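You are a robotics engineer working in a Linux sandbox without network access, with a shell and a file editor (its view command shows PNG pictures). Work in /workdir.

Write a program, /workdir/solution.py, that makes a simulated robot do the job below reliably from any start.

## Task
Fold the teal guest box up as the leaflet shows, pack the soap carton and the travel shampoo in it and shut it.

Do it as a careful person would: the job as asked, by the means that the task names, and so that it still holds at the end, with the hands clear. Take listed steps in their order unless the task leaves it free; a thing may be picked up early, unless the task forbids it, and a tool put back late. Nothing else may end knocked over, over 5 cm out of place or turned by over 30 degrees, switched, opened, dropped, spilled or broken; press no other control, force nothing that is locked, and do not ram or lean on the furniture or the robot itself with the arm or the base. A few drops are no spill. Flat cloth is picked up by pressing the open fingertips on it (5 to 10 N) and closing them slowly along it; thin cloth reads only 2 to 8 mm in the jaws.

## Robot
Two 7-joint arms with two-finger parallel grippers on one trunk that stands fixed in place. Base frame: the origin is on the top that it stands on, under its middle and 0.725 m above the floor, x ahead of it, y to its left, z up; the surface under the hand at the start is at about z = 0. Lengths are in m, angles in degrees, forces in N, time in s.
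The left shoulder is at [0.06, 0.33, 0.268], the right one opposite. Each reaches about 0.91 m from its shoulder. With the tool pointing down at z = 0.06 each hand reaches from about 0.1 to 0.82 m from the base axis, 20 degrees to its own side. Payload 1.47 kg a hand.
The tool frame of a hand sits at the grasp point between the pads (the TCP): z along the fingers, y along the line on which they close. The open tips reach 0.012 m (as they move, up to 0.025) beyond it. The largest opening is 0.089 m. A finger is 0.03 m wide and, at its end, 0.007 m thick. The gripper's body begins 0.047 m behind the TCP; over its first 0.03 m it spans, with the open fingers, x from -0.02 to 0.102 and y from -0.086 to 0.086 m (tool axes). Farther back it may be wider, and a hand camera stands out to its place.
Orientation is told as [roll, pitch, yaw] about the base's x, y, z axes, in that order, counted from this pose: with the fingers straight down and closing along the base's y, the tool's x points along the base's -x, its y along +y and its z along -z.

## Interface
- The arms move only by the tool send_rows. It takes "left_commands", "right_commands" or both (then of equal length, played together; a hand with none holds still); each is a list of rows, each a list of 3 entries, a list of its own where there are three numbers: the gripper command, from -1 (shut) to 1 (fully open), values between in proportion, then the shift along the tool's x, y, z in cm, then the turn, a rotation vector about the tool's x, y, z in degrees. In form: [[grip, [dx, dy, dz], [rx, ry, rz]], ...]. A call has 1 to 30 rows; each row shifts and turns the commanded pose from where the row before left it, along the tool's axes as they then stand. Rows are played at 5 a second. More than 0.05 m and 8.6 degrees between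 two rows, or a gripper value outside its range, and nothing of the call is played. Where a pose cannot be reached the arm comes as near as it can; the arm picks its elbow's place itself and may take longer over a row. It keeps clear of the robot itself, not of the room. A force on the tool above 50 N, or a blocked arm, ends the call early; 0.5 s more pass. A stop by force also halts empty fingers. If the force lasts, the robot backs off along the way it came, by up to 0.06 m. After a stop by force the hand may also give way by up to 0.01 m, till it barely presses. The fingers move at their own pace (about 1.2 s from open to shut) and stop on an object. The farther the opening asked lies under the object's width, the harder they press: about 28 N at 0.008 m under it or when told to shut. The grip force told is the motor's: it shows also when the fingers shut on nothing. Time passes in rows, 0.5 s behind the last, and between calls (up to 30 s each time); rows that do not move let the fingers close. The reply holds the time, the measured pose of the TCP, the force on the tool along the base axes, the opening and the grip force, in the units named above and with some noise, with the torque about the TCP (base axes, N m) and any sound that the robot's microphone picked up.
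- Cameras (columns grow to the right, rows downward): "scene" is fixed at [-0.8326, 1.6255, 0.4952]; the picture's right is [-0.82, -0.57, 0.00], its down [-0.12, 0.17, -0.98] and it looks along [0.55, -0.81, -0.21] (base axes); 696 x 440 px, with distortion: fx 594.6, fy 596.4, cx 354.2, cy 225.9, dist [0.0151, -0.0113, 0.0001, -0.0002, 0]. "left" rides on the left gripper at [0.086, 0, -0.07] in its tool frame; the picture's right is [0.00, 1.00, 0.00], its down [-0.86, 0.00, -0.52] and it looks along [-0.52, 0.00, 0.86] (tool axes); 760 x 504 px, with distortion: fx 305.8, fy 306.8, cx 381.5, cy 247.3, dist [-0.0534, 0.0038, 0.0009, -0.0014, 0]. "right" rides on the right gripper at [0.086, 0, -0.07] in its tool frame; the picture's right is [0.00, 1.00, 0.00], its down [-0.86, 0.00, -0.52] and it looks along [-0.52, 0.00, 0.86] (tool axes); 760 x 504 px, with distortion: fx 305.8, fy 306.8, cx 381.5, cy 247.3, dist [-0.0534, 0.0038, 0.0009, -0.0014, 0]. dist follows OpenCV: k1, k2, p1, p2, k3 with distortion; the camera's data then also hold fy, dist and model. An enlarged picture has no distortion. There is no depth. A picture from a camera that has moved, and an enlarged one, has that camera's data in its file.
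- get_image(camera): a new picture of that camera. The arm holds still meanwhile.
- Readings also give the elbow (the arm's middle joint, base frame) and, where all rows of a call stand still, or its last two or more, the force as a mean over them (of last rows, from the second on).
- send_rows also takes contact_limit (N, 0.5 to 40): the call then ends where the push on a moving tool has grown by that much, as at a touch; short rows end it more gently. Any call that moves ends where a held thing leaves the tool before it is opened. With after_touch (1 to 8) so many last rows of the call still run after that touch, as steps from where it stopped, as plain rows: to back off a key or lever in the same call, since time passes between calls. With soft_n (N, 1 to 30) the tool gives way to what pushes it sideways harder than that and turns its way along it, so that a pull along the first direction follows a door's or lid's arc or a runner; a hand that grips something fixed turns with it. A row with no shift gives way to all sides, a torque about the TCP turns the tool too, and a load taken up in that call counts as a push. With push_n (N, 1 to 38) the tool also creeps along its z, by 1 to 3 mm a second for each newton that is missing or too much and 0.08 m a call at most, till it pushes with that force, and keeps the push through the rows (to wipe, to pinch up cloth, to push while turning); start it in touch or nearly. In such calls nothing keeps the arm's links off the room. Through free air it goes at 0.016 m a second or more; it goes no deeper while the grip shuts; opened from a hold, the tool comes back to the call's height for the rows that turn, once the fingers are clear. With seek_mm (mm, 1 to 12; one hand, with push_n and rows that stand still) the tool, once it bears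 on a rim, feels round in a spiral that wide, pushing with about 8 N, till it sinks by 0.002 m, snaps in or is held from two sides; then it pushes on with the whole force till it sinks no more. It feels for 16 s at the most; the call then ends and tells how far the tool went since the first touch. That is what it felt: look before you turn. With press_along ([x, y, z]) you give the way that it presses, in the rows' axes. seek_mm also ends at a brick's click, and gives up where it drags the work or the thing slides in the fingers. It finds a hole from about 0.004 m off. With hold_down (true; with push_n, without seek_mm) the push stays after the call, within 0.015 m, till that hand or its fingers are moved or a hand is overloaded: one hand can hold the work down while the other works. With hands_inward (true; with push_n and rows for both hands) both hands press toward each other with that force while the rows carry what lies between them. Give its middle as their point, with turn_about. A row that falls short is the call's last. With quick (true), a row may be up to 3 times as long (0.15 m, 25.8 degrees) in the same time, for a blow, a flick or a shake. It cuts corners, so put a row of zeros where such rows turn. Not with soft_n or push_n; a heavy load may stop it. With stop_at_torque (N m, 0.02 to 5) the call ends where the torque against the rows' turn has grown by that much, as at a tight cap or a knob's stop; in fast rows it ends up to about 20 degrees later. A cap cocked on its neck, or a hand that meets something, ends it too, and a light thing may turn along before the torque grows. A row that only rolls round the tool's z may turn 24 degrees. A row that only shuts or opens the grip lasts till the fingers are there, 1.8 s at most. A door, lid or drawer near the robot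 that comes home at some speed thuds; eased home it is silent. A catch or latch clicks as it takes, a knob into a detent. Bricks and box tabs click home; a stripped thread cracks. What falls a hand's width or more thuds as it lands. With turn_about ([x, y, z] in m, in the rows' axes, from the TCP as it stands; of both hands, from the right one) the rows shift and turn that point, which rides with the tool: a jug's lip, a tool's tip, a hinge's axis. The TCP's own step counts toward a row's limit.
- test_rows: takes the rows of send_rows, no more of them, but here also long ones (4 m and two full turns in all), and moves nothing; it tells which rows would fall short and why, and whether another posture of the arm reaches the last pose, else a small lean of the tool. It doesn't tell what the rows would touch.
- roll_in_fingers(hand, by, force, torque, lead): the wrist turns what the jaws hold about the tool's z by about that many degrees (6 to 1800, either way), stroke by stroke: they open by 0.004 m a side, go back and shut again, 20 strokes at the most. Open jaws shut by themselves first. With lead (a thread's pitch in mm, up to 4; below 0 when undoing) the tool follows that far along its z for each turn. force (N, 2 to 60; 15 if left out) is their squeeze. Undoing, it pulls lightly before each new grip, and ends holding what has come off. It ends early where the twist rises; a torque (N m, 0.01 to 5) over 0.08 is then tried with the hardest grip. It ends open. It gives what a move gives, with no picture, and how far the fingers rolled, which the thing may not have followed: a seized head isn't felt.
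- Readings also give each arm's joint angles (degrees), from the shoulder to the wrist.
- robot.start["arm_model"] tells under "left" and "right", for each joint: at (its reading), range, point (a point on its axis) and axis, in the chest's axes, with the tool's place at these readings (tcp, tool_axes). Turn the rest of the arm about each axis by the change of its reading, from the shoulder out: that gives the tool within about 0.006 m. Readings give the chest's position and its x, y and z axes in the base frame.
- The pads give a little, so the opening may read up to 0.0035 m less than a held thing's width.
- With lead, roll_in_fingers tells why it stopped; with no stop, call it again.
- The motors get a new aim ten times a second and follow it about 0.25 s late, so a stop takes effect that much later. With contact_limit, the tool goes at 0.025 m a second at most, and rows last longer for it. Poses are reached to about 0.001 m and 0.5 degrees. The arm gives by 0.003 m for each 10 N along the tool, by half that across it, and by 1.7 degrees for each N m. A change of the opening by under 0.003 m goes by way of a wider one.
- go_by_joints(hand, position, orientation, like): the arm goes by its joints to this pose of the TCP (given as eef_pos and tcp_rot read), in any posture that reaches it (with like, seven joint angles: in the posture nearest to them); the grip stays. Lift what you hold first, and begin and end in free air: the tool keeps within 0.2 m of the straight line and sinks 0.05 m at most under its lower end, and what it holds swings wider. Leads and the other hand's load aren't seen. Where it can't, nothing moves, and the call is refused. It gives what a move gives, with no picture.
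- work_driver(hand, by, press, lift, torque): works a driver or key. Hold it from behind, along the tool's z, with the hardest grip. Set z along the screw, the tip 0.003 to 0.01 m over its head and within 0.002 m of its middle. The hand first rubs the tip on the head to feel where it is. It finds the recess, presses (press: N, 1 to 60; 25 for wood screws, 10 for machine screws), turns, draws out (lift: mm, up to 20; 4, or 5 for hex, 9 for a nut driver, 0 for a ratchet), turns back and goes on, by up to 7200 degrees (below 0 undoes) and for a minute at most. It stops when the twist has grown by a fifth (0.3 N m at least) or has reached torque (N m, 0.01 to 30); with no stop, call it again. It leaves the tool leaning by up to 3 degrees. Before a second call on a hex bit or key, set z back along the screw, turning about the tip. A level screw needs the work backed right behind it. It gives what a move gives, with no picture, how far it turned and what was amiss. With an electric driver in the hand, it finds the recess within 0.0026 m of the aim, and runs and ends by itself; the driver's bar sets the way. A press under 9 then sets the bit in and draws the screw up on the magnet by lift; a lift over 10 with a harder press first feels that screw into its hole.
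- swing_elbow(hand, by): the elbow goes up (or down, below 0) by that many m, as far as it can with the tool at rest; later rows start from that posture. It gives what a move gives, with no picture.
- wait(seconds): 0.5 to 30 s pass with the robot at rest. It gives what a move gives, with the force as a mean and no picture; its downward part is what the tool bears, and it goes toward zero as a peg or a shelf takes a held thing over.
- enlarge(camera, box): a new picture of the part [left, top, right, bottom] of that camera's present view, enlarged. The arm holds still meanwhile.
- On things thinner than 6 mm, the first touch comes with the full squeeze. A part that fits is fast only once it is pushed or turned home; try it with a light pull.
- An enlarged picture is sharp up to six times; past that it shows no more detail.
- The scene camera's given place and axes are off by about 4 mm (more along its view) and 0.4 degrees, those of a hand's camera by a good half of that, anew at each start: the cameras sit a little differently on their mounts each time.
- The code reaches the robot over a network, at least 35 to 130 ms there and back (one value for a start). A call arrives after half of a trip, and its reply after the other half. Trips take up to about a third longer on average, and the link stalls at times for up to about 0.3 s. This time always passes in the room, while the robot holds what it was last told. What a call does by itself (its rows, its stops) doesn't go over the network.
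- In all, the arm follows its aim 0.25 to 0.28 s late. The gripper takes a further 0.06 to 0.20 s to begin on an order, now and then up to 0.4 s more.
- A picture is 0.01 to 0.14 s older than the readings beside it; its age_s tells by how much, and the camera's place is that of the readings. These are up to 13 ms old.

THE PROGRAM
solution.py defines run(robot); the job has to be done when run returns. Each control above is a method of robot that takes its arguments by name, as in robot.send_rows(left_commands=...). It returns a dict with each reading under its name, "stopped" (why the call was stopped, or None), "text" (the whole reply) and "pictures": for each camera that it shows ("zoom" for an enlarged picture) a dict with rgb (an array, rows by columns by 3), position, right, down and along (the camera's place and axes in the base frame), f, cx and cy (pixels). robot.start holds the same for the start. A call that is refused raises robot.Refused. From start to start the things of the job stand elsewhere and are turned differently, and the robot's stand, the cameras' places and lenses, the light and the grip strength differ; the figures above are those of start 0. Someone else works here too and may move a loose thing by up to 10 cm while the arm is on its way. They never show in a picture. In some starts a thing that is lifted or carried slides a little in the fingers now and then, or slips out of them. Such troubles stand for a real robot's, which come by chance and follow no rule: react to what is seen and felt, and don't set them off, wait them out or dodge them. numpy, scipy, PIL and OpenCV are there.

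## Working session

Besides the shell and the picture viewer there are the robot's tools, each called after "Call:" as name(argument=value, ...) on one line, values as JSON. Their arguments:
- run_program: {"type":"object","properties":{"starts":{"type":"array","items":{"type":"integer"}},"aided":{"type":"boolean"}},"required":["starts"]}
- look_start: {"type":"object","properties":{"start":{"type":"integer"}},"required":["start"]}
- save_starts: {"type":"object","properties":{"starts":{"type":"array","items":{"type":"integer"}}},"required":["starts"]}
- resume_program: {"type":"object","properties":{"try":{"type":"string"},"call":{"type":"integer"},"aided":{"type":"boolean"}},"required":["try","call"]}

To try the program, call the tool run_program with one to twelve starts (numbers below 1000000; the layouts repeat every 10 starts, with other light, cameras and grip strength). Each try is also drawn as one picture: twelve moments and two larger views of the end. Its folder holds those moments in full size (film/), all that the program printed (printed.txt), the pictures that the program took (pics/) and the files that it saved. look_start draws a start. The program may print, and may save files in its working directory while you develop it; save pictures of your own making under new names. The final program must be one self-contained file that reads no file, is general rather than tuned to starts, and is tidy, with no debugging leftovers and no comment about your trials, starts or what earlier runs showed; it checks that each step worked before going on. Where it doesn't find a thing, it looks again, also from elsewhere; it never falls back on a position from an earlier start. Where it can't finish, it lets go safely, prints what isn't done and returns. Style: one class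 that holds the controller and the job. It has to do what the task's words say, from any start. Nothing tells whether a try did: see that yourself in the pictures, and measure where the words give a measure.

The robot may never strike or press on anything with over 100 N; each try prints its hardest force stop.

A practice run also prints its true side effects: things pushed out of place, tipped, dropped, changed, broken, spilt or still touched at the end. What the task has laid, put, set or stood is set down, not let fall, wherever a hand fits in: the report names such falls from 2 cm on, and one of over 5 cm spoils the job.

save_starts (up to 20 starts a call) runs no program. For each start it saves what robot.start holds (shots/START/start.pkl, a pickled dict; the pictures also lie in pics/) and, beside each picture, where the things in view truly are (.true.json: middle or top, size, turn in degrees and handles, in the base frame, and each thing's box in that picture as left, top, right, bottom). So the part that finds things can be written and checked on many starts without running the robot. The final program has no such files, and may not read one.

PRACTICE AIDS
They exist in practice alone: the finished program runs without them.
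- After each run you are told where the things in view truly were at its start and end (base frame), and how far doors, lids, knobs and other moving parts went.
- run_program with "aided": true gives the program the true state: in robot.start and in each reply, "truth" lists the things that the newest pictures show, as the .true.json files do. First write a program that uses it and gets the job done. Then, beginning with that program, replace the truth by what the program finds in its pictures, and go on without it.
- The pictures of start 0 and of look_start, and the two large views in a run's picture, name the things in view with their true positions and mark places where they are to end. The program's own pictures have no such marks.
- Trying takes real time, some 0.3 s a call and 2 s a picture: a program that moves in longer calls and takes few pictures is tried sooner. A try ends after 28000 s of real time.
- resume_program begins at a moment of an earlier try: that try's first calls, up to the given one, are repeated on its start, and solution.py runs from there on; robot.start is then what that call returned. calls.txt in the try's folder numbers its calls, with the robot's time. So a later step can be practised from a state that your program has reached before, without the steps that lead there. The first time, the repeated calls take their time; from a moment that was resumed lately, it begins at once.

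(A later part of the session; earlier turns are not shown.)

Call:
run_program(starts=[7,17,27,37,2,22,1,4,6,3,9], aided=true)

```text
start 7: the program ran to its end; ended at 692 s after 423 calls; force stops 0; side effects: guestbox flap is still touched; picture: runs/040_start7/film.png
truly, at the start (base frame, m): teal guest box middle [0.161, -0.031, 0.001], turned 97.0 degrees; soap carton middle [0.205, -0.251, 0.014], turned 101.0 degrees; teal guest box inside top [0.157, -0.031, 0.002], turned 97.0 degrees; travel shampoo middle [0.242, 0.413, 0.011], turned 156.0 degrees; teal guest box left front ear middle [0.26, -0.134, 0.001], turned to -0.0 degrees (shut 90.0, open 0.0); teal guest box right front ear middle [0.233, 0.093, 0.001], turned to -0.0 degrees (shut 90.0, open 0.0); teal guest box front wall middle [0.248, -0.021, 0.001], turned to 0.0 degrees (shut 90.0, open 0.0); teal guest box left wall top middle [0.178, -0.181, 0.001], turned to -0.0 degrees (shut 90.0, open 0.0); teal guest box left outer wall middle [0.175, -0.15, 0.001], turned to 0.0 degrees (shut 90.0, open 0.0); teal guest box left inner wall middle [0.182, -0.212, 0.001], turned to -0.0 degrees (shut 90.0, open 0.0); teal guest box right inner wall middle [0.14, 0.15, 0.001], turned to -0.0 degrees (shut 90.0, open 0.0); teal guest box right wall top middle [0.144, 0.119, 0.001], turned to -0.0 degrees (shut 90.0, open 0.0); teal guest box right outer wall middle [0.147, 0.088, 0.001], turned to -0.0 degrees (shut 90.0, open 0.0); teal guest box left back ear middle [0.089, -0.154, 0.001], turned to -0.0 degrees (shut 90.0, open 0.0)
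truly, at the end (base frame, m): teal guest box middle [0.272, 0.16, 0.001], turned 176.0 degrees; soap carton middle [0.305, 0.157, 0.014], turned 85.0 degrees; teal guest box inside top [0.272, 0.156, 0.002], turned 176.0 degrees; travel shampoo middle [0.238, 0.159, 0.013], turned 87.0 degrees; teal guest box tuck flap middle [0.273, 0.171, 0.181], turned to -3.4 degrees (shut 90.0, open 0.0); teal guest box lid middle [0.27, 0.131, 0.109], turned to 30.9 degrees (shut 90.0, open 0.0); teal guest box front wall middle [0.276, 0.22, 0.03], turned to 87.5 degrees (shut 90.0, open 0.0); teal guest box left lid wing middle [0.356, 0.144, 0.099], turned to 83.4 degrees (shut 90.0, open 0.0); teal guest box right lid wing middle [0.187, 0.156, 0.099], turned to 84.3 degrees (shut 90.0, open 0.0); teal guest box back wall middle [0.268, 0.102, 0.03], turned to 89.4 degrees (shut 90.0, open 0.0); teal guest box left wall top middle [0.36, 0.154, 0.059], turned to 89.4 degrees (shut 90.0, open 0.0); teal guest box right wall top middle [0.183, 0.167, 0.059], turned to 96.8 degrees (shut 90.0, open 0.0); teal guest box left inner wall middle [0.358, 0.154, 0.031], turned to 89.8 degrees (shut 90.0, open 0.0); teal guest box right inner wall middle [0.186, 0.167, 0.03], turned to 83.4 degrees (shut 90.0, open 0.0); teal guest box left outer wall middle [0.363, 0.154, 0.03], turned to 89.5 degrees (shut 90.0, open 0.0); teal guest box right outer wall middle [0.181, 0.167, 0.03], turned to 89.6 degrees (shut 90.0, open 0.0)
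truly, parts that move: teal guest box left front ear turns from 90 (shut) to 0 (open) degrees: -0 at the start, -47.1 to 168.8 on the way, 89.5 at the end; teal guest box right front ear turns from 90 (shut) to 0 (open) degrees: -0 at the start, -47.1 to 167.1 on the way, 89.5 at the end; teal guest box front wall turns from 90 (shut) to 0 (open) degrees: 0 at the start, 0 to 156.2 on the way, 87.5 at the end; teal guest box left wall top turns from 90 (shut) to 0 (open) degrees: -0 at the start, -3.8 to 95.6 on the way, 89.4 at the end; teal guest box left outer wall turns from 90 (shut) to 0 (open) degrees: 0 at the start, 0 to 90.7 on the way, 89.5 at the end; teal guest box left inner wall turns from 90 (shut) to 0 (open) degrees: -0 at the start, -0 to 98.1 on the way, 89.8 at the end; teal guest box right inner wall turns from 90 (shut) to 0 (open) degrees: -0 at the start, -0 to 113.6 on the way, 83.4 at the end; teal guest box right wall top turns from 90 (shut) to 0 (open) degrees: -0 at the start, -3.4 to 97 on the way, 96.8 at the end
[268 456s] press_rim<lock_side<lock_walls l p=[0.2 61.6 O=[ 0 -1  6] j=[ 27 -10  20 154   6  35 131]  heard: click, click
[281 483s] roll_side<lock_side<lock_walls r p=[ 0. =6.4 O=[-1  0 13] j=[ 13  -1  33 157   1  25  46]  heard: click, click

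start 17: the program ran to its end; ended at 649 s after 393 calls; force stops 1, the hardest at 50 N; side effects: none; picture: runs/040_start17/film.png
truly, at the start (base frame, m): teal guest box middle [0.161, -0.031, 0.001], turned 97.0 degrees; soap carton middle [0.205, -0.251, 0.014], turned 101.0 degrees; teal guest box inside top [0.157, -0.031, 0.002], turned 97.0 degrees; travel shampoo middle [0.242, 0.413, 0.011], turned 156.0 degrees; teal guest box left front ear middle [0.26, -0.134, 0.001], turned to -0.0 degrees (shut 90.0, open 0.0); teal guest box front wall middle [0.248, -0.021, 0.001], turned to 0.0 degrees (shut 90.0, open 0.0); teal guest box left outer wall middle [0.175, -0.15, 0.001], turned to 0.0 degrees (shut 90.0, open 0.0); teal guest box left wall top middle [0.178, -0.181, 0.001], turned to -0.0 degrees (shut 90.0, open 0.0); teal guest box left inner wall middle [0.182, -0.212, 0.001], turned to -0.0 degrees (shut 90.0, open 0.0); teal guest box right front ear middle [0.233, 0.093, 0.001], turned to -0.0 degrees (shut 90.0, open 0.0); teal guest box right inner wall middle [0.14, 0.15, 0.001], turned to -0.0 degrees (shut 90.0, open 0.0); teal guest box left back ear middle [0.089, -0.154, 0.001], turned to -0.0 degrees (shut 90.0, open 0.0); teal guest box right wall top middle [0.144, 0.119, 0.001], turned to -0.0 degrees (shut 90.0, open 0.0); teal guest box right outer wall middle [0.147, 0.088, 0.001], turned to -0.0 degrees (shut 90.0, open 0.0); teal guest box back wall middle [0.074, -0.041, 0.001], turned to -0.0 degrees (shut 90.0, open 0.0)
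truly, at the end (base frame, m): teal guest box middle [0.272, 0.151, 0.001], turned 176.0 degrees; soap carton middle [0.305, 0.149, 0.014], turned 86.0 degrees; teal guest box inside top [0.271, 0.147, 0.002], turned 176.0 degrees; travel shampoo middle [0.237, 0.152, 0.013], turned 87.0 degrees; teal guest box tuck flap middle [0.273, 0.169, 0.175], turned to -5.9 degrees (shut 90.0, open 0.0); teal guest box lid middle [0.27, 0.122, 0.106], turned to 39.0 degrees (shut 90.0, open 0.0); teal guest box front wall middle [0.276, 0.21, 0.03], turned to 87.1 degrees (shut 90.0, open 0.0); teal guest box left lid wing middle [0.355, 0.135, 0.094], turned to 86.3 degrees (shut 90.0, open 0.0); teal guest box right lid wing middle [0.187, 0.147, 0.094], turned to 85.9 degrees (shut 90.0, open 0.0); teal guest box back wall middle [0.267, 0.091, 0.03], turned to 86.8 degrees (shut 90.0, open 0.0); teal guest box left wall top middle [0.36, 0.144, 0.059], turned to 88.9 degrees (shut 90.0, open 0.0); teal guest box right wall top middle [0.183, 0.157, 0.059], turned to 96.8 degrees (shut 90.0, open 0.0); teal guest box left inner wall middle [0.357, 0.144, 0.031], turned to 90.4 degrees (shut 90.0, open 0.0); teal guest box left back ear middle [0.358, 0.11, 0.03], turned to 89.5 degrees (shut 90.0, open 0.0); teal guest box right inner wall middle [0.185, 0.157, 0.03], turned to 83.4 degrees (shut 90.0, open 0.0); teal guest box left outer wall middle [0.362, 0.144, 0.03], turned to 89.5 degrees (shut 90.0, open 0.0)
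truly, parts that move: teal guest box left front ear turns from 90 (shut) to 0 (open) degrees: -0 at the start, -53.6 to 167.3 on the way, 89.5 at the end; teal guest box front wall turns from 90 (shut) to 0 (open) degrees: 0 at the start, 0 to 157.8 on the way, 87.1 at the end; teal guest box left outer wall turns from 90 (shut) to 0 (open) degrees: 0 at the start, 0 to 94.8 on the way, 89.5 at the end; teal guest box left wall top turns from 90 (shut) to 0 (open) degrees: -0 at the start, -5.3 to 94.4 on the way, 88.9 at the end; teal guest box left inner wall turns from 90 (shut) to 0 (open) degrees: -0 at the start, -0.2 to 102.9 on the way, 90.4 at the end; teal guest box right front ear turns from 90 (shut) to 0 (open) degrees: -0 at the start, -53.6 to 170.2 on the way, 89.5 at the end; teal guest box right inner wall turns from 90 (shut) to 0 (open) degrees: -0 at the start, -0.1 to 115.5 on the way, 83.4 at the end; teal guest box left back ear turns from 90 (shut) to 0 (open) degrees: -0 at the start, -0 to 163.5 on the way, 89.5 at the end
[30 54s] press_on<hold_down<pin_for r p=[ 0.152 -0 4] row 2 (right hand): the force on the tool passed its limit at 50 N 
[247 426s] press_rim<lock_side<lock_walls l p=[0.2 3.6, 14.2] w=61.7 j=[  2 -15  47 156  19  36 123]  heard: click, click
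[267 462s] press_rim<lock_side<lock_walls r p=[ 0. 62.2 O=[-2  1 14] j=[ -7 -15  56 154  22  37 120]  heard: click, click

start 27: the program ran to its end; ended at 664 s after 404 calls; force stops 0; side effects: guestbox flap is still touched; picture: runs/040_start27/film.png
truly, at the start (base frame, m): teal guest box middle [0.161, -0.031, 0.001], turned 97.0 degrees; soap carton middle [0.205, -0.251, 0.014], turned 101.0 degrees; teal guest box inside top [0.157, -0.031, 0.002], turned 97.0 degrees; travel shampoo middle [0.242, 0.413, 0.011], turned 156.0 degrees; teal guest box left front ear middle [0.26, -0.134, 0.001], turned to -0.0 degrees (shut 90.0, open 0.0); teal guest box right front ear middle [0.233, 0.093, 0.001], turned to -0.0 degrees (shut 90.0, open 0.0); teal guest box front wall middle [0.248, -0.021, 0.001], turned to 0.0 degrees (shut 90.0, open 0.0); teal guest box left wall top middle [0.178, -0.181, 0.001], turned to -0.0 degrees (shut 90.0, open 0.0); teal guest box left outer wall middle [0.175, -0.15, 0.001], turned to 0.0 degrees (shut 90.0, open 0.0); teal guest box left inner wall middle [0.182, -0.212, 0.001], turned to -0.0 degrees (shut 90.0, open 0.0); teal guest box right wall top middle [0.144, 0.119, 0.001], turned to -0.0 degrees (shut 90.0, open 0.0); teal guest box right outer wall middle [0.147, 0.088, 0.001], turned to -0.0 degrees (shut 90.0, open 0.0); teal guest box right inner wall middle [0.14, 0.15, 0.001], turned to -0.0 degrees (shut 90.0, open 0.0); teal guest box left back ear middle [0.089, -0.154, 0.001], turned to -0.0 degrees (shut 90.0, open 0.0); teal guest box right back ear middle [0.063, 0.073, 0.001], turned to -0.0 degrees (shut 90.0, open 0.0)
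truly, at the end (base frame, m): teal guest box middle [0.277, 0.23, 0.001], turned 176.0 degrees; soap carton middle [0.311, 0.225, 0.014], turned 86.0 degrees; teal guest box inside top [0.277, 0.226, 0.002], turned 176.0 degrees; travel shampoo middle [0.242, 0.227, 0.013], turned 87.0 degrees; teal guest box tuck flap middle [0.275, 0.203, 0.189], turned to 42.9 degrees (shut 90.0, open 0.0); teal guest box lid middle [0.273, 0.176, 0.116], turned to 10.2 degrees (shut 90.0, open 0.0); teal guest box left lid wing middle [0.359, 0.191, 0.115], turned to 84.1 degrees (shut 90.0, open 0.0); teal guest box right lid wing middle [0.189, 0.204, 0.115], turned to 82.4 degrees (shut 90.0, open 0.0); teal guest box left wall top middle [0.365, 0.224, 0.059], turned to 89.4 degrees (shut 90.0, open 0.0); teal guest box right wall top middle [0.188, 0.237, 0.059], turned to 97.0 degrees (shut 90.0, open 0.0); teal guest box front wall middle [0.281, 0.29, 0.03], turned to 87.7 degrees (shut 90.0, open 0.0); teal guest box back wall middle [0.273, 0.17, 0.03], turned to 86.8 degrees (shut 90.0, open 0.0); teal guest box left inner wall middle [0.363, 0.224, 0.031], turned to 89.9 degrees (shut 90.0, open 0.0); teal guest box right inner wall middle [0.191, 0.237, 0.03], turned to 83.2 degrees (shut 90.0, open 0.0); teal guest box left outer wall middle [0.368, 0.224, 0.03], turned to 89.5 degrees (shut 90.0, open 0.0); teal guest box left front ear middle [0.368, 0.258, 0.029], turned to 89.5 degrees (shut 90.0, open 0.0)
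truly, parts that move: teal guest box left front ear turns from 90 (shut) to 0 (open) degrees: -0 at the start, -60.3 to 170.7 on the way, 89.5 at the end; teal guest box right front ear turns from 90 (shut) to 0 (open) degrees: -0 at the start, -60.3 to 168.5 on the way, 89.5 at the end; teal guest box front wall turns from 90 (shut) to 0 (open) degrees: 0 at the start, 0 to 159.6 on the way, 87.7 at the end; teal guest box left wall top turns from 90 (shut) to 0 (open) degrees: -0 at the start, -3.3 to 97 on the way, 89.4 at the end; teal guest box left outer wall turns from 90 (shut) to 0 (open) degrees: 0 at the start, 0 to 90.5 on the way, 89.5 at the end; teal guest box left inner wall turns from 90 (shut) to 0 (open) degrees: -0 at the start, -0 to 100.9 on the way, 89.9 at the end; teal guest box right wall top turns from 90 (shut) to 0 (open) degrees: -0 at the start, -3.8 to 97.9 on the way, 97 at the end; teal guest box right outer wall turns from 90 (shut) to 0 (open) degrees: -0 at the start, -0.1 to 90.5 on the way, 89.5 at the end
[253 430s] press_rim<lock_side<lock_walls l p=[0.2 2.2, 15.4] w=61.7 j=[ -4 -16  52 155  21  37 120]  heard: click, click
[269 459s] roll_side<lock_side<lock_walls r p=[ 0. , 0.8, 6.6] w=6.4 j=[  9  -2  39 156   2  25  45]  heard: click, click

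start 37: the program ran to its end; ended at 637 s after 389 calls; force stops 0; side effects: guestbox flap is still touched; picture: runs/040_start37/film.png
truly, at the start (base frame, m): teal guest box middle [0.161, -0.031, 0.001], turned 97.0 degrees; soap carton middle [0.205, -0.251, 0.014], turned 101.0 degrees; teal guest box inside top [0.157, -0.031, 0.002], turned 97.0 degrees; travel shampoo middle [0.242, 0.413, 0.011], turned 156.0 degrees; teal guest box left front ear middle [0.26, -0.134, 0.001], turned to -0.0 degrees (shut 90.0, open 0.0); teal guest box front wall middle [0.248, -0.021, 0.001], turned to 0.0 degrees (shut 90.0, open 0.0); teal guest box left inner wall middle [0.182, -0.212, 0.001], turned to -0.0 degrees (shut 90.0, open 0.0); teal guest box left wall top middle [0.178, -0.181, 0.001], turned to -0.0 degrees (shut 90.0, open 0.0); teal guest box left outer wall middle [0.175, -0.15, 0.001], turned to 0.0 degrees (shut 90.0, open 0.0); teal guest box right front ear middle [0.233, 0.093, 0.001], turned to -0.0 degrees (shut 90.0, open 0.0); teal guest box right inner wall middle [0.14, 0.15, 0.001], turned to -0.0 degrees (shut 90.0, open 0.0); teal guest box left back ear middle [0.089, -0.154, 0.001], turned to -0.0 degrees (shut 90.0, open 0.0); teal guest box right outer wall middle [0.147, 0.088, 0.001], turned to -0.0 degrees (shut 90.0, open 0.0)
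truly, at the end (base frame, m): teal guest box middle [0.27, 0.154, 0.001], turned 176.0 degrees; soap carton middle [0.3, 0.15, 0.014], turned 87.0 degrees; teal guest box inside top [0.27, 0.15, 0.002], turned 176.0 degrees; travel shampoo middle [0.23, 0.151, 0.013], turned 90.0 degrees; teal guest box tuck flap middle [0.275, 0.223, 0.109], turned to -11.7 degrees (shut 90.0, open 0.0); teal guest box lid middle [0.269, 0.147, 0.077], turned to 73.7 degrees (shut 90.0, open 0.0); teal guest box front wall middle [0.274, 0.213, 0.03], turned to 87.0 degrees (shut 90.0, open 0.0); teal guest box back wall middle [0.266, 0.094, 0.03], turned to 87.5 degrees (shut 90.0, open 0.0); teal guest box left lid wing middle [0.353, 0.15, 0.057], turned to 88.5 degrees (shut 90.0, open 0.0); teal guest box right lid wing middle [0.187, 0.162, 0.057], turned to 87.9 degrees (shut 90.0, open 0.0); teal guest box left wall top middle [0.358, 0.147, 0.059], turned to 88.3 degrees (shut 90.0, open 0.0); teal guest box right wall top middle [0.181, 0.16, 0.059], turned to 96.8 degrees (shut 90.0, open 0.0); teal guest box left inner wall middle [0.355, 0.148, 0.031], turned to 91.0 degrees (shut 90.0, open 0.0); teal guest box left outer wall middle [0.361, 0.147, 0.03], turned to 89.5 degrees (shut 90.0, open 0.0); teal guest box right inner wall middle [0.184, 0.16, 0.03], turned to 83.4 degrees (shut 90.0, open 0.0); teal guest box left back ear middle [0.356, 0.114, 0.03], turned to 89.5 degrees (shut 90.0, open 0.0)
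truly, parts that move: teal guest box left front ear turns from 90 (shut) to 0 (open) degrees: -0 at the start, -53.6 to 168.6 on the way, 89.5 at the end; teal guest box front wall turns from 90 (shut) to 0 (open) degrees: 0 at the start, 0 to 158 on the way, 87 at the end; teal guest box left inner wall turns from 90 (shut) to 0 (open) degrees: -0 at the start, -0 to 102.2 on the way, 91 at the end; teal guest box left wall top turns from 90 (shut) to 0 (open) degrees: -0 at the start, -3.3 to 92.9 on the way, 88.3 at the end; teal guest box left outer wall turns from 90 (shut) to 0 (open) degrees: 0 at the start, -0.1 to 90.5 on the way, 89.5 at the end; teal guest box right front ear turns from 90 (shut) to 0 (open) degrees: -0 at the start, -53.6 to 169.5 on the way, 89.5 at the end; teal guest box right inner wall turns from 90 (shut) to 0 (open) degrees: -0 at the start, -0 to 102.3 on the way, 83.4 at the end; teal guest box left back ear turns from 90 (shut) to 0 (open) degrees: -0 at the start, -0 to 161.1 on the way, 89.5 at the end
[244 417s] press_rim<lock_side<lock_walls l p=[0.2 4.5, 16.6] w=62.3 j=[ -1 -14  49 154  17  36 122]  heard: click, click
[264 452s] press_rim<lock_side<lock_walls r p=[ 0. 62.1 O=[-2  1 14] j=[  5 -13  43 155  16  36 125]  heard: click, click

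start 2: the program ran to its end; ended at 852 s after 497 calls; force stops 4, the hardest at 58 N; side effects: none; picture: runs/040_start2/film.png
truly, at the start (base frame, m): teal guest box middle [0.145, 0.098, 0.001], turned 108.0 degrees; soap carton middle [0.165, -0.169, 0.012], turned -92.0 degrees; teal guest box inside top [0.141, 0.097, 0.002], turned 108.0 degrees; travel shampoo middle [0.163, 0.458, 0.011], turned -7.0 degrees; teal guest box left front ear middle [0.262, 0.016, 0.001], turned to -0.0 degrees (shut 90.0, open 0.0); teal guest box front wall middle [0.227, 0.125, 0.001], turned to 0.0 degrees (shut 90.0, open 0.0); teal guest box left outer wall middle [0.182, -0.016, 0.001], turned to -0.0 degrees (shut 90.0, open 0.0); teal guest box left wall top middle [0.191, -0.046, 0.001], turned to -0.0 degrees (shut 90.0, open 0.0); teal guest box left inner wall middle [0.201, -0.075, 0.001], turned to 0.0 degrees (shut 90.0, open 0.0); teal guest box right front ear middle [0.191, 0.233, 0.001], turned to -0.0 degrees (shut 90.0, open 0.0); teal guest box right outer wall middle [0.107, 0.212, 0.001], turned to -0.0 degrees (shut 90.0, open 0.0); teal guest box left back ear middle [0.098, -0.037, 0.001], turned to 0.0 degrees (shut 90.0, open 0.0)
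truly, at the end (base frame, m): teal guest box middle [0.271, 0.119, 0.001], turned 176.0 degrees; teal guest box lid middle [0.27, 0.114, 0.057], turned to 95.3 degrees (shut 90.0, open 0.0); teal guest box front wall middle [0.275, 0.178, 0.03], turned to 88.0 degrees (shut 90.0, open 0.0); teal guest box tuck flap middle [0.275, 0.173, 0.029], turned to 83.8 degrees (shut 90.0, open 0.0); teal guest box back wall middle [0.267, 0.059, 0.03], turned to 86.8 degrees (shut 90.0, open 0.0); teal guest box left wall top middle [0.359, 0.113, 0.059], turned to 87.3 degrees (shut 90.0, open 0.0); teal guest box right wall top middle [0.182, 0.125, 0.059], turned to 96.8 degrees (shut 90.0, open 0.0); teal guest box left lid wing middle [0.353, 0.11, 0.035], turned to 89.0 degrees (shut 90.0, open 0.0); teal guest box left back ear middle [0.357, 0.078, 0.03], turned to 89.5 degrees (shut 90.0, open 0.0); teal guest box right front ear middle [0.185, 0.159, 0.029], turned to 89.5 degrees (shut 90.0, open 0.0); teal guest box left inner wall middle [0.356, 0.113, 0.031], turned to 92.0 degrees (shut 90.0, open 0.0); teal guest box right inner wall middle [0.185, 0.125, 0.03], turned to 83.5 degrees (shut 90.0, open 0.0); teal guest box left outer wall middle [0.362, 0.112, 0.03], turned to 89.5 degrees (shut 90.0, open 0.0); teal guest box right outer wall middle [0.18, 0.125, 0.03], turned to 89.6 degrees (shut 90.0, open 0.0)
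truly, parts that move: teal guest box left front ear turns from 90 (shut) to 0 (open) degrees: -0 at the start, -51 to 170.6 on the way, 89.5 at the end; teal guest box front wall turns from 90 (shut) to 0 (open) degrees: 0 at the start, 0 to 156.9 on the way, 88 at the end; teal guest box left outer wall turns from 90 (shut) to 0 (open) degrees: -0 at the start, -0.1 to 90.5 on the way, 89.5 at the end; teal guest box left wall top turns from 90 (shut) to 0 (open) degrees: -0 at the start, -3.5 to 97.8 on the way, 87.3 at the end; teal guest box left inner wall turns from 90 (shut) to 0 (open) degrees: 0 at the start, 0 to 100.1 on the way, 92 at the end; teal guest box right front ear turns from 90 (shut) to 0 (open) degrees: -0 at the start, -51 to 170 on the way, 89.5 at the end; teal guest box right outer wall turns from 90 (shut) to 0 (open) degrees: -0 at the start, -0.1 to 90.5 on the way, 89.6 at the end; teal guest box left back ear turns from 90 (shut) to 0 (open) degrees: 0 at the start, 0 to 161.6 on the way, 89.5 at the end
Trying again: the soap is not in the fingers.
[137 231s] press_against<lever<fold_flap l p=[0.20 2] row 3 (right hand): the force on the tool passed its limit at 53 N 
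[140 236s] press_against<lever<fold_flap l p=[0.20 2] row 1 (right hand): the force on the tool passed its limit at 53 N 
[159 279s] press_against<lever<fold_flap l p=[ 0.2 2] row 3 (right hand): the force on the tool passed its limit at 58 N 
[166 293s] press_against<lever<fold_flap l p=[0.21 3] row 1 (right hand): the force on the tool passed its limit at 55 N 
[339 608s] roll_side<lock_side<lock_walls l p=[0.2 , 2.6, 5.0] w=6.9 j=[ 28  -5  16 160   3  24  40]  heard: click, click
[360 647s] roll_side<lock_side<lock_walls r p=[ 0. ] w=6.5 O=[1 2 3] j=[-25   4  73 154  -9  25  58]  heard: click, click

start 22: the program ran to its end; ended at 731 s after 445 calls; force stops 1, the hardest at 57 N; side effects: none; picture: runs/040_start22/film.png
truly, at the start (base frame, m): teal guest box middle [0.145, 0.098, 0.001], turned 108.0 degrees; soap carton middle [0.165, -0.169, 0.012], turned -92.0 degrees; teal guest box inside top [0.141, 0.097, 0.002], turned 108.0 degrees; travel shampoo middle [0.163, 0.458, 0.011], turned -7.0 degrees; teal guest box left front ear middle [0.262, 0.016, 0.001], turned to -0.0 degrees (shut 90.0, open 0.0); teal guest box front wall middle [0.227, 0.125, 0.001], turned to 0.0 degrees (shut 90.0, open 0.0); teal guest box left inner wall middle [0.201, -0.075, 0.001], turned to 0.0 degrees (shut 90.0, open 0.0); teal guest box left wall top middle [0.191, -0.046, 0.001], turned to -0.0 degrees (shut 90.0, open 0.0); teal guest box left outer wall middle [0.182, -0.016, 0.001], turned to -0.0 degrees (shut 90.0, open 0.0); teal guest box right front ear middle [0.191, 0.233, 0.001], turned to -0.0 degrees (shut 90.0, open 0.0)
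truly, at the end (base frame, m): teal guest box middle [0.269, 0.115, 0.001], turned 176.0 degrees; teal guest box lid middle [0.269, 0.112, 0.057], turned to 94.0 degrees (shut 90.0, open 0.0); teal guest box front wall middle [0.273, 0.175, 0.03], turned to 87.6 degrees (shut 90.0, open 0.0); teal guest box tuck flap middle [0.273, 0.17, 0.029], turned to 85.2 degrees (shut 90.0, open 0.0); teal guest box back wall middle [0.265, 0.056, 0.03], turned to 88.0 degrees (shut 90.0, open 0.0); teal guest box left wall top middle [0.358, 0.109, 0.059], turned to 88.3 degrees (shut 90.0, open 0.0); teal guest box right wall top middle [0.181, 0.121, 0.059], turned to 87.3 degrees (shut 90.0, open 0.0); teal guest box left lid wing middle [0.352, 0.107, 0.035], turned to 89.0 degrees (shut 90.0, open 0.0); teal guest box left inner wall middle [0.355, 0.109, 0.031], turned to 91.0 degrees (shut 90.0, open 0.0); teal guest box left back ear middle [0.355, 0.076, 0.029], turned to 89.5 degrees (shut 90.0, open 0.0); teal guest box right inner wall middle [0.184, 0.121, 0.031], turned to 91.9 degrees (shut 90.0, open 0.0); teal guest box left outer wall middle [0.36, 0.109, 0.03], turned to 89.5 degrees (shut 90.0, open 0.0); teal guest box right outer wall middle [0.178, 0.121, 0.03], turned to 89.5 degrees (shut 90.0, open 0.0)
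truly, parts that move: teal guest box left front ear turns from 90 (shut) to 0 (open) degrees: -0 at the start, -47.4 to 172 on the way, 89.5 at the end; teal guest box front wall turns from 90 (shut) to 0 (open) degrees: 0 at the start, 0 to 156 on the way, 87.6 at the end; teal guest box left inner wall turns from 90 (shut) to 0 (open) degrees: 0 at the start, -0.5 to 105.7 on the way, 91 at the end; teal guest box left wall top turns from 90 (shut) to 0 (open) degrees: -0 at the start, -4.9 to 93.3 on the way, 88.3 at the end; teal guest box left outer wall turns from 90 (shut) to 0 (open) degrees: -0 at the start, -0 to 93.7 on the way, 89.5 at the end; teal guest box right front ear turns from 90 (shut) to 0 (open) degrees: -0 at the start, -47.4 to 169.2 on the way, 89.5 at the end; teal guest box left back ear turns from 90 (shut) to 0 (open) degrees: 0 at the start, 0 to 160.5 on the way, 89.5 at the end; teal guest box left lid wing turns from 90 (shut) to 0 (open) degrees: 0 at the start, 0 to 161.3 on the way, 89 at the end
[126 209s] press_against<lever<fold_flap l p=[0.20 2] row 3 (right hand): the force on the tool passed its limit at 57 N 
[288 496s] press_rim<lock_side<lock_walls l p=[0.2 2.6, 15.6] w=61.9 j=[ 16 -14  30 158  12  36 124]  heard: click, click
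[310 533s] press_rim<lock_side<lock_walls r p=[ 0. 2.0, 15.9] w=62.2 j=[-29 -28  80 149  42  45 108]  heard: click, click

start 1: the program ran to its end; ended at 813 s after 486 calls; force stops 4, the hardest at 56 N; side effects: none; picture: runs/040_start1/film.png
truly, at the start (base frame, m): teal guest box middle [0.199, 0.208, 0.001], turned 73.0 degrees; soap carton middle [0.16, -0.071, 0.012], turned 161.0 degrees; teal guest box inside top [0.195, 0.209, 0.002], turned 73.0 degrees; travel shampoo middle [0.102, 0.669, 0.011], turned 112.0 degrees; teal guest box front wall middle [0.282, 0.182, 0.001], turned to 0.0 degrees (shut 90.0, open 0.0); teal guest box left front ear middle [0.246, 0.074, 0.001], turned to -0.0 degrees (shut 90.0, open 0.0); teal guest box right front ear middle [0.315, 0.292, 0.001], turned to -0.0 degrees (shut 90.0, open 0.0); teal guest box left outer wall middle [0.163, 0.094, 0.001], turned to -0.0 degrees (shut 90.0, open 0.0); teal guest box left wall top middle [0.153, 0.064, 0.001], turned to 0.0 degrees (shut 90.0, open 0.0); teal guest box left inner wall middle [0.144, 0.034, 0.001], turned to 0.0 degrees (shut 90.0, open 0.0); teal guest box right outer wall middle [0.234, 0.323, 0.001], turned to -0.0 degrees (shut 90.0, open 0.0); teal guest box right wall top middle [0.244, 0.353, 0.001], turned to 0.0 degrees (shut 90.0, open 0.0)
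truly, at the end (base frame, m): teal guest box middle [0.272, 0.128, 0.001], turned 176.0 degrees; teal guest box lid middle [0.272, 0.122, 0.057], turned to 97.3 degrees (shut 90.0, open 0.0); teal guest box front wall middle [0.276, 0.188, 0.03], turned to 87.2 degrees (shut 90.0, open 0.0); teal guest box tuck flap middle [0.276, 0.182, 0.029], turned to 81.5 degrees (shut 90.0, open 0.0); teal guest box back wall middle [0.268, 0.067, 0.03], turned to 84.7 degrees (shut 90.0, open 0.0); teal guest box right wall top middle [0.184, 0.134, 0.059], turned to 93.2 degrees (shut 90.0, open 0.0); teal guest box left wall top middle [0.361, 0.123, 0.059], turned to 88.0 degrees (shut 90.0, open 0.0); teal guest box right front ear middle [0.186, 0.168, 0.03], turned to 89.5 degrees (shut 90.0, open 0.0); teal guest box left lid wing middle [0.355, 0.118, 0.035], turned to 89.0 degrees (shut 90.0, open 0.0); teal guest box right back ear middle [0.182, 0.099, 0.031], turned to 89.5 degrees (shut 90.0, open 0.0); teal guest box left back ear middle [0.358, 0.087, 0.031], turned to 89.5 degrees (shut 90.0, open 0.0); teal guest box right inner wall middle [0.187, 0.134, 0.03], turned to 86.1 degrees (shut 90.0, open 0.0); teal guest box left inner wall middle [0.358, 0.123, 0.031], turned to 91.3 degrees (shut 90.0, open 0.0); teal guest box right outer wall middle [0.182, 0.134, 0.03], turned to 89.5 degrees (shut 90.0, open 0.0); teal guest box left outer wall middle [0.363, 0.122, 0.03], turned to 89.5 degrees (shut 90.0, open 0.0)
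truly, parts that move: teal guest box front wall turns from 90 (shut) to 0 (open) degrees: 0 at the start, 0 to 156.7 on the way, 87.2 at the end; teal guest box left front ear turns from 90 (shut) to 0 (open) degrees: -0 at the start, -53.1 to 168.7 on the way, 89.5 at the end; teal guest box right front ear turns from 90 (shut) to 0 (open) degrees: -0 at the start, -53.1 to 166.3 on the way, 89.5 at the end; teal guest box left outer wall turns from 90 (shut) to 0 (open) degrees: -0 at the start, -0 to 90.6 on the way, 89.5 at the end; teal guest box left wall top turns from 90 (shut) to 0 (open) degrees: 0 at the start, -3.5 to 96.8 on the way, 88 at the end; teal guest box left inner wall turns from 90 (shut) to 0 (open) degrees: 0 at the start, 0 to 100.6 on the way, 91.3 at the end; teal guest box right outer wall turns from 90 (shut) to 0 (open) degrees: -0 at the start, -0.1 to 92.2 on the way, 89.5 at the end; teal guest box right wall top turns from 90 (shut) to 0 (open) degrees: 0 at the start, -3.6 to 97.4 on the way, 93.2 at the end
[134 213s] press_against<lever<fold_flap l p=[0.20 2] row 3 (right hand): the force on the tool passed its limit at 56 N 
[139 222s] press_against<lever<fold_flap l p=[0.20 2] row 3 (right hand): the force on the tool passed its limit at 53 N 
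[150 246s] press_against<lever<fold_flap l p=[0.20 5] row 3 (right hand): the force on the tool passed its limit at 52 N 
[168 274s] press_on<hold_down<pin_for r p=[ 0.224  9] row 4 (right hand): the force on the tool passed its limit at 54 N 
[354 592s] press_rim<lock_side<lock_walls l p=[0.2 3.7, 16.8] w=62.8 j=[ 15 -14  30 157  12  36 122]  heard: click, click
[370 622s] roll_side<lock_side<lock_walls r p=[ 0. , 0.4, 6.0] w=6.1 j=[-18   3  66 153  -7  25  56]  heard: click, click

start 4: the program ran to its end; ended at 709 s after 423 calls; force stops 3, the hardest at 51 N; side effects: none; picture: runs/040_start4/film.png
truly, at the start (base frame, m): teal guest box middle [0.18, 0.03, 0.001], turned 27.0 degrees; soap carton middle [0.208, 0.438, 0.012], turned -126.0 degrees; teal guest box inside top [0.178, 0.033, 0.002], turned 27.0 degrees; teal guest box right front ear middle [0.32, 0.004, 0.001], turned to -0.0 degrees (shut 90.0, open 0.0); teal guest box right inner wall middle [0.342, 0.111, 0.001], turned to 0.0 degrees (shut 90.0, open 0.0); teal guest box right wall top middle [0.315, 0.098, 0.001], turned to 0.0 degrees (shut 90.0, open 0.0); teal guest box right outer wall middle [0.287, 0.084, 0.001], turned to -0.0 degrees (shut 90.0, open 0.0); teal guest box front wall middle [0.219, -0.048, 0.001], turned to 0.0 degrees (shut 90.0, open 0.0); teal guest box right back ear middle [0.243, 0.158, 0.001], turned to 0.0 degrees (shut 90.0, open 0.0); leaflet middle [0.454, 0.299, 0.133], turned -80.0 degrees; teal guest box left front ear middle [0.116, -0.098, 0.001], turned to -0.0 degrees (shut 90.0, open 0.0); teal guest box back wall middle [0.14, 0.108, 0.001], turned to -0.0 degrees (shut 90.0, open 0.0)
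truly, at the end (base frame, m): teal guest box middle [0.3, -0.021, 0.001], turned 90.0 degrees; soap carton middle [0.208, 0.438, 0.012], turned -126.0 degrees; teal guest box inside top [0.296, -0.021, 0.002], turned 90.0 degrees; travel shampoo middle [0.289, -0.365, 0.011], turned -90.0 degrees; teal guest box right inner wall middle [0.3, 0.122, 0.042], turned to 82.9 degrees (shut 90.0, open 0.0); teal guest box right back ear middle [0.238, 0.077, 0.037], turned to 67.4 degrees (shut 90.0, open 0.0); teal guest box left back ear middle [0.24, -0.112, 0.039], turned to 84.8 degrees (shut 90.0, open 0.0); teal guest box back wall middle [0.221, -0.021, 0.021], turned to 43.8 degrees (shut 90.0, open 0.0); teal guest box lid middle [0.143, -0.022, 0.046], turned to -39.1 degrees (shut 90.0, open 0.0); teal guest box right wall top middle [0.3, 0.129, 0.014], turned to 13.0 degrees (shut 90.0, open 0.0); teal guest box right outer wall middle [0.3, 0.098, 0.007], turned to 11.8 degrees (shut 90.0, open 0.0); teal guest box left lid wing middle [0.141, -0.126, 0.046], turned to 0.7 degrees (shut 90.0, open 0.0); teal guest box right front ear middle [0.337, 0.069, 0.032], turned to 86.3 degrees (shut 90.0, open 0.0); teal guest box right lid wing middle [0.14, 0.083, 0.046], turned to 0.2 degrees (shut 90.0, open 0.0); teal guest box left inner wall middle [0.3, -0.159, 0.06], turned to 23.3 degrees (shut 90.0, open 0.0); teal guest box left outer wall middle [0.3, -0.138, 0.014], turned to 27.2 degrees (shut 90.0, open 0.0)
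truly, parts that move: teal guest box right front ear turns from 90 (shut) to 0 (open) degrees: -0 at the start, -22.9 to 167.9 on the way, 86.3 at the end; teal guest box right inner wall turns from 90 (shut) to 0 (open) degrees: 0 at the start, 0 to 143.1 on the way, 82.9 at the end; teal guest box right wall top turns from 90 (shut) to 0 (open) degrees: 0 at the start, -63.3 to 96.6 on the way, 13 at the end; teal guest box right outer wall turns from 90 (shut) to 0 (open) degrees: -0 at the start, -0.1 to 90.4 on the way, 11.8 at the end; teal guest box front wall turns from 90 (shut) to 0 (open) degrees: 0 at the start, -0.1 to 153.8 on the way, 81.8 at the end; teal guest box right back ear turns from 90 (shut) to 0 (open) degrees: 0 at the start, 0 to 164.7 on the way, 67.4 at the end; teal guest box left front ear turns from 90 (shut) to 0 (open) degrees: -0 at the start, -22.9 to 169.2 on the way, 87 at the end; teal guest box back wall turns from 90 (shut) to 0 (open) degrees: -0 at the start, -0.1 to 91.8 on the way, 43.8 at the end
[55 51s] rise<travel<travel r p=[ 0.134 -0.217  0. the arm would meet the robot's body; short by 0.017 m and 0.0 degrees)
[157 217s] press_against<lever<fold_flap l p=[0.20 3] row 3 (right hand): the force on the tool passed its limit at 50 N 
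[160 222s] press_against<lever<fold_flap l p=[0.20 3] row 1 (right hand): the force on the tool passed its limit at 51 N 
[213 320s] pinch<carry<repeat l p=[0.377 0.149 0.0 15] row 3 (left hand): the force on the tool passed its limit at 50 N 
Trying again: the fingers missed the card.
Trying again: the tabs of a side wall did not click home.
Trying again: the tabs of a side wall did not click home.
Trying again: the box is not where it was.
FAILED set up and lock the walls 423 GiveUp('the side walls do not lock')

start 6: the program ran to its end; ended at 742 s after 456 calls; force stops 0; side effects: guestbox flap is still touched; picture: runs/040_start6/film.png
truly, at the start (base frame, m): teal guest box middle [0.191, -0.068, 0.001], turned 137.0 degrees; soap carton middle [0.174, 0.212, 0.012], turned 38.0 degrees; teal guest box inside top [0.188, -0.071, 0.002], turned 137.0 degrees; travel shampoo middle [0.064, -0.527, 0.011], turned 125.0 degrees; leaflet middle [0.515, -0.14, 0.133], turned -94.0 degrees; teal guest box left front ear middle [0.333, -0.082, 0.001], turned to -0.0 degrees (shut 90.0, open 0.0); teal guest box front wall middle [0.25, -0.004, 0.001], turned to 0.0 degrees (shut 90.0, open 0.0); teal guest box left inner wall middle [0.325, -0.192, 0.001], turned to 0.0 degrees (shut 90.0, open 0.0); teal guest box left wall top middle [0.302, -0.171, 0.001], turned to 0.0 degrees (shut 90.0, open 0.0); teal guest box left outer wall middle [0.279, -0.15, 0.001], turned to -0.0 degrees (shut 90.0, open 0.0); teal guest box left back ear middle [0.216, -0.209, 0.001], turned to 0.0 degrees (shut 90.0, open 0.0)
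truly, at the end (base frame, m): teal guest box middle [0.274, -0.231, 0.001], turned 4.0 degrees; soap carton middle [0.305, -0.224, 0.014], turned -86.0 degrees; teal guest box inside top [0.274, -0.227, 0.002], turned 4.0 degrees; travel shampoo middle [0.237, -0.228, 0.013], turned -87.0 degrees; teal guest box tuck flap middle [0.274, -0.225, 0.181], turned to 44.6 degrees (shut 90.0, open 0.0); teal guest box lid middle [0.271, -0.185, 0.114], turned to 21.9 degrees (shut 90.0, open 0.0); teal guest box right lid wing middle [0.357, -0.2, 0.109], turned to 84.0 degrees (shut 90.0, open 0.0); teal guest box left lid wing middle [0.189, -0.212, 0.109], turned to 85.5 degrees (shut 90.0, open 0.0); teal guest box right wall top middle [0.363, -0.225, 0.059], turned to 96.9 degrees (shut 90.0, open 0.0); teal guest box left wall top middle [0.186, -0.238, 0.059], turned to 88.2 degrees (shut 90.0, open 0.0); teal guest box front wall middle [0.279, -0.291, 0.03], turned to 87.4 degrees (shut 90.0, open 0.0); teal guest box back wall middle [0.27, -0.171, 0.03], turned to 85.2 degrees (shut 90.0, open 0.0); teal guest box right inner wall middle [0.36, -0.225, 0.03], turned to 83.2 degrees (shut 90.0, open 0.0); teal guest box left inner wall middle [0.189, -0.238, 0.031], turned to 91.1 degrees (shut 90.0, open 0.0); teal guest box right outer wall middle [0.365, -0.225, 0.03], turned to 89.6 degrees (shut 90.0, open 0.0); teal guest box right front ear middle [0.365, -0.259, 0.03], turned to 89.5 degrees (shut 90.0, open 0.0)
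truly, parts that move: teal guest box left front ear turns from 90 (shut) to 0 (open) degrees: -0 at the start, -70.4 to 170.1 on the way, 89.5 at the end; teal guest box front wall turns from 90 (shut) to 0 (open) degrees: 0 at the start, 0 to 161.9 on the way, 87.4 at the end; teal guest box left inner wall turns from 90 (shut) to 0 (open) degrees: 0 at the start, 0 to 105.2 on the way, 91.1 at the end; teal guest box left wall top turns from 90 (shut) to 0 (open) degrees: 0 at the start, -3.5 to 97.6 on the way, 88.2 at the end; teal guest box left outer wall turns from 90 (shut) to 0 (open) degrees: -0 at the start, -0 to 90.5 on the way, 89.5 at the end; teal guest box left back ear turns from 90 (shut) to 0 (open) degrees: 0 at the start, 0 to 161.6 on the way, 89.5 at the end; teal guest box right front ear turns from 90 (shut) to 0 (open) degrees: -0 at the start, -70.4 to 170.8 on the way, 89.5 at the end; teal guest box right outer wall turns from 90 (shut) to 0 (open) degrees: -0 at the start, -0 to 90.4 on the way, 89.6 at the end
[287 483s] roll_side<lock_side<lock_walls r p=[ 0.  -2.2, 6.3] w=6.2 j=[ 31  -5  14 160   3  24  41]  heard: click, click
[317 533s] press_rim<lock_side<lock_walls l p=[0.2  w=62.3 O=[1 0 3] j=[-29 -31  81 148  45  47 103]  heard: click, click

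start 3: the program ran to its end; ended at 770 s after 471 calls; force stops 0; side effects: none; picture: runs/040_start3/film.png
truly, at the start (base frame, m): teal guest box middle [0.128, -0.163, 0.001], turned -92.0 degrees; soap carton middle [0.096, 0.171, 0.012], turned 100.0 degrees; teal guest box inside top [0.132, -0.163, 0.002], turned -92.0 degrees; travel shampoo middle [0.166, -0.51, 0.011], turned -158.0 degrees; leaflet middle [0.517, -0.159, 0.133], turned -93.0 degrees; teal guest box tuck flap middle [0.385, -0.173, 0.001], turned to -0.0 degrees (shut 90.0, open 0.0); teal guest box left lid wing middle [0.307, -0.066, 0.001], turned to 0.0 degrees (shut 90.0, open 0.0); teal guest box lid middle [0.301, -0.17, 0.001], turned to -0.0 degrees (shut 90.0, open 0.0); teal guest box left back ear middle [0.218, -0.052, 0.001], turned to 0.0 degrees (shut 90.0, open 0.0); teal guest box right lid wing middle [0.299, -0.274, 0.001], turned to 0.0 degrees (shut 90.0, open 0.0); teal guest box back wall middle [0.215, -0.167, 0.001], turned to -0.0 degrees (shut 90.0, open 0.0); teal guest box right back ear middle [0.209, -0.281, 0.001], turned to 0.0 degrees (shut 90.0, open 0.0); teal guest box left outer wall middle [0.132, -0.043, 0.001], turned to -0.0 degrees (shut 90.0, open 0.0); teal guest box left wall top middle [0.134, -0.012, 0.001], turned to 0.0 degrees (shut 90.0, open 0.0)
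truly, at the end (base frame, m): teal guest box lid middle [0.272, -0.106, 0.057], turned to 97.8 degrees (shut 90.0, open 0.0); teal guest box front wall middle [0.276, -0.172, 0.03], turned to 87.3 degrees (shut 90.0, open 0.0); teal guest box tuck flap middle [0.276, -0.166, 0.029], turned to 81.0 degrees (shut 90.0, open 0.0); teal guest box back wall middle [0.268, -0.051, 0.03], turned to 84.2 degrees (shut 90.0, open 0.0); teal guest box left wall top middle [0.184, -0.118, 0.059], turned to 87.6 degrees (shut 90.0, open 0.0); teal guest box right wall top middle [0.361, -0.107, 0.059], turned to 88.5 degrees (shut 90.0, open 0.0); teal guest box left lid wing middle [0.189, -0.112, 0.035], turned to 89.0 degrees (shut 90.0, open 0.0); teal guest box right lid wing middle [0.354, -0.101, 0.035], turned to 89.0 degrees (shut 90.0, open 0.0); teal guest box left back ear middle [0.181, -0.083, 0.031], turned to 89.5 degrees (shut 90.0, open 0.0); teal guest box right back ear middle [0.358, -0.071, 0.031], turned to 89.5 degrees (shut 90.0, open 0.0); teal guest box left inner wall middle [0.186, -0.118, 0.031], turned to 91.7 degrees (shut 90.0, open 0.0); teal guest box right inner wall middle [0.358, -0.107, 0.031], turned to 90.8 degrees (shut 90.0, open 0.0); teal guest box left front ear middle [0.186, -0.152, 0.03], turned to 89.5 degrees (shut 90.0, open 0.0); teal guest box left outer wall middle [0.181, -0.119, 0.03], turned to 89.5 degrees (shut 90.0, open 0.0); teal guest box right outer wall middle [0.363, -0.107, 0.03], turned to 89.5 degrees (shut 90.0, open 0.0); leaflet middle [0.517, -0.159, 0.133], turned -93.0 degrees
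truly, parts that move: teal guest box tuck flap turns from 90 (shut) to 0 (open) degrees: -0 at the start, -1.3 to 103.9 on the way, 81 at the end; teal guest box left lid wing turns from 90 (shut) to 0 (open) degrees: 0 at the start, 0 to 162.2 on the way, 89 at the end; teal guest box lid turns from 90 (shut) to 0 (open) degrees: -0 at the start, -48.9 to 97.8 on the way, 97.8 at the end; teal guest box left back ear turns from 90 (shut) to 0 (open) degrees: 0 at the start, 0 to 162.5 on the way, 89.5 at the end; teal guest box right lid wing turns from 90 (shut) to 0 (open) degrees: 0 at the start, 0 to 162.5 on the way, 89 at the end; teal guest box back wall turns from 90 (shut) to 0 (open) degrees: -0 at the start, -0.3 to 88.9 on the way, 84.2 at the end; teal guest box right back ear turns from 90 (shut) to 0 (open) degrees: 0 at the start, 0 to 159.4 on the way, 89.5 at the end; teal guest box left outer wall turns from 90 (shut) to 0 (open) degrees: -0 at the start, -0 to 91.2 on the way, 89.5 at the end
Trying again: the right arm finds no way.
[332 546s] press_rim<lock_side<lock_walls r p=[ 0. 2.5, 16.2] w=60.3 j=[ 19 -14  26 158  11  35 125]  heard: click, click
[354 586s] press_rim<lock_side<lock_walls l p=[0.2  w=61.4 O=[0 0 4] j=[-29 -28  80 149  42  45 108]  heard: click, click

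start 9: the program ran to its end; ended at 527 s after 322 calls; force stops 1, the hardest at 50 N; side effects: none; picture: runs/040_start9/film.png
truly, at the start (base frame, m): teal guest box middle [0.213, 0.253, 0.001], turned 62.0 degrees; soap carton middle [0.031, -0.117, 0.012], turned -87.0 degrees; teal guest box inside top [0.21, 0.255, 0.002], turned 62.0 degrees; travel shampoo middle [0.007, 0.611, 0.011], turned 127.0 degrees; teal guest box front wall middle [0.29, 0.212, 0.001], turned to 0.0 degrees (shut 90.0, open 0.0); teal guest box left front ear middle [0.235, 0.112, 0.001], turned to -0.0 degrees (shut 90.0, open 0.0); teal guest box right front ear middle [0.343, 0.313, 0.001], turned to -0.0 degrees (shut 90.0, open 0.0); teal guest box left outer wall middle [0.157, 0.148, 0.001], turned to -0.0 degrees (shut 90.0, open 0.0); teal guest box right lid wing middle [0.107, 0.428, 0.001], turned to 0.0 degrees (shut 90.0, open 0.0); teal guest box left wall top middle [0.142, 0.12, 0.001], turned to 0.0 degrees (shut 90.0, open 0.0); teal guest box right outer wall middle [0.27, 0.359, 0.001], turned to -0.0 degrees (shut 90.0, open 0.0); teal guest box right back ear middle [0.191, 0.395, 0.001], turned to 0.0 degrees (shut 90.0, open 0.0); teal guest box left inner wall middle [0.127, 0.093, 0.001], turned to 0.0 degrees (shut 90.0, open 0.0); teal guest box right inner wall middle [0.299, 0.414, 0.001], turned to 0.0 degrees (shut 90.0, open 0.0); teal guest box right wall top middle [0.285, 0.387, 0.001], turned to 0.0 degrees (shut 90.0, open 0.0); teal guest box back wall middle [0.136, 0.295, 0.001], turned to -0.0 degrees (shut 90.0, open 0.0)
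truly, at the end (base frame, m): teal guest box middle [0.308, -0.021, 0.001], turned 90.0 degrees; teal guest box inside top [0.304, -0.021, 0.002], turned 90.0 degrees; teal guest box right inner wall middle [0.309, 0.113, 0.059], turned to 72.5 degrees (shut 90.0, open 0.0); teal guest box right back ear middle [0.246, 0.077, 0.037], turned to 68.1 degrees (shut 90.0, open 0.0); teal guest box right wall top middle [0.309, 0.122, 0.031], turned to 10.5 degrees (shut 90.0, open 0.0); teal guest box right outer wall middle [0.309, 0.095, 0.015], turned to 28.8 degrees (shut 90.0, open 0.0); teal guest box right front ear middle [0.345, 0.068, 0.032], turned to 86.6 degrees (shut 90.0, open 0.0); teal guest box left inner wall middle [0.308, -0.159, 0.062], turned to 22.7 degrees (shut 90.0, open 0.0); teal guest box left wall top middle [0.308, -0.163, 0.032], turned to 47.8 degrees (shut 90.0, open 0.0); teal guest box right lid wing middle [0.148, 0.083, 0.047], turned to 0.8 degrees (shut 90.0, open 0.0); teal guest box back wall middle [0.228, -0.021, 0.02], turned to 41.8 degrees (shut 90.0, open 0.0); teal guest box front wall middle [0.37, -0.022, 0.029], turned to 82.6 degrees (shut 90.0, open 0.0); teal guest box left outer wall middle [0.308, -0.138, 0.015], turned to 29.4 degrees (shut 90.0, open 0.0); teal guest box left back ear middle [0.246, -0.112, 0.039], turned to 84.1 degrees (shut 90.0, open 0.0); teal guest box lid middle [0.15, -0.021, 0.046], turned to -35.3 degrees (shut 90.0, open 0.0); teal guest box left front ear middle [0.345, -0.112, 0.032], turned to 85.3 degrees (shut 90.0, open 0.0)
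truly, parts that move: teal guest box front wall turns from 90 (shut) to 0 (open) degrees: 0 at the start, 0 to 159.4 on the way, 82.6 at the end; teal guest box left front ear turns from 90 (shut) to 0 (open) degrees: -0 at the start, -60.8 to 168.9 on the way, 85.3 at the end; teal guest box right front ear turns from 90 (shut) to 0 (open) degrees: -0 at the start, -60.8 to 170.5 on the way, 86.6 at the end; teal guest box left outer wall turns from 90 (shut) to 0 (open) degrees: -0 at the start, -0 to 90.7 on the way, 29.4 at the end; teal guest box right lid wing turns from 90 (shut) to 0 (open) degrees: 0 at the start, 0 to 0.9 on the way, 0.8 at the end; teal guest box left wall top turns from 90 (shut) to 0 (open) degrees: 0 at the start, -3.5 to 94.8 on the way, 47.8 at the end; teal guest box right outer wall turns from 90 (shut) to 0 (open) degrees: -0 at the start, -0 to 90.5 on the way, 28.8 at the end; teal guest box right back ear turns from 90 (shut) to 0 (open) degrees: 0 at the start, 0 to 162.8 on the way, 68.1 at the end
[56 87s] drag<raise_a_handle<repeat l p=[0.167 0.0 92] row 7 (left hand): the force on the tool passed its limit at 50 N 
Trying again: the tabs of a side wall did not click home.
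Trying again: the box is not where it was.
Trying again: the box is not where it was.
FAILED set up and lock the walls 322 GiveUp('the side walls do not lock')
```

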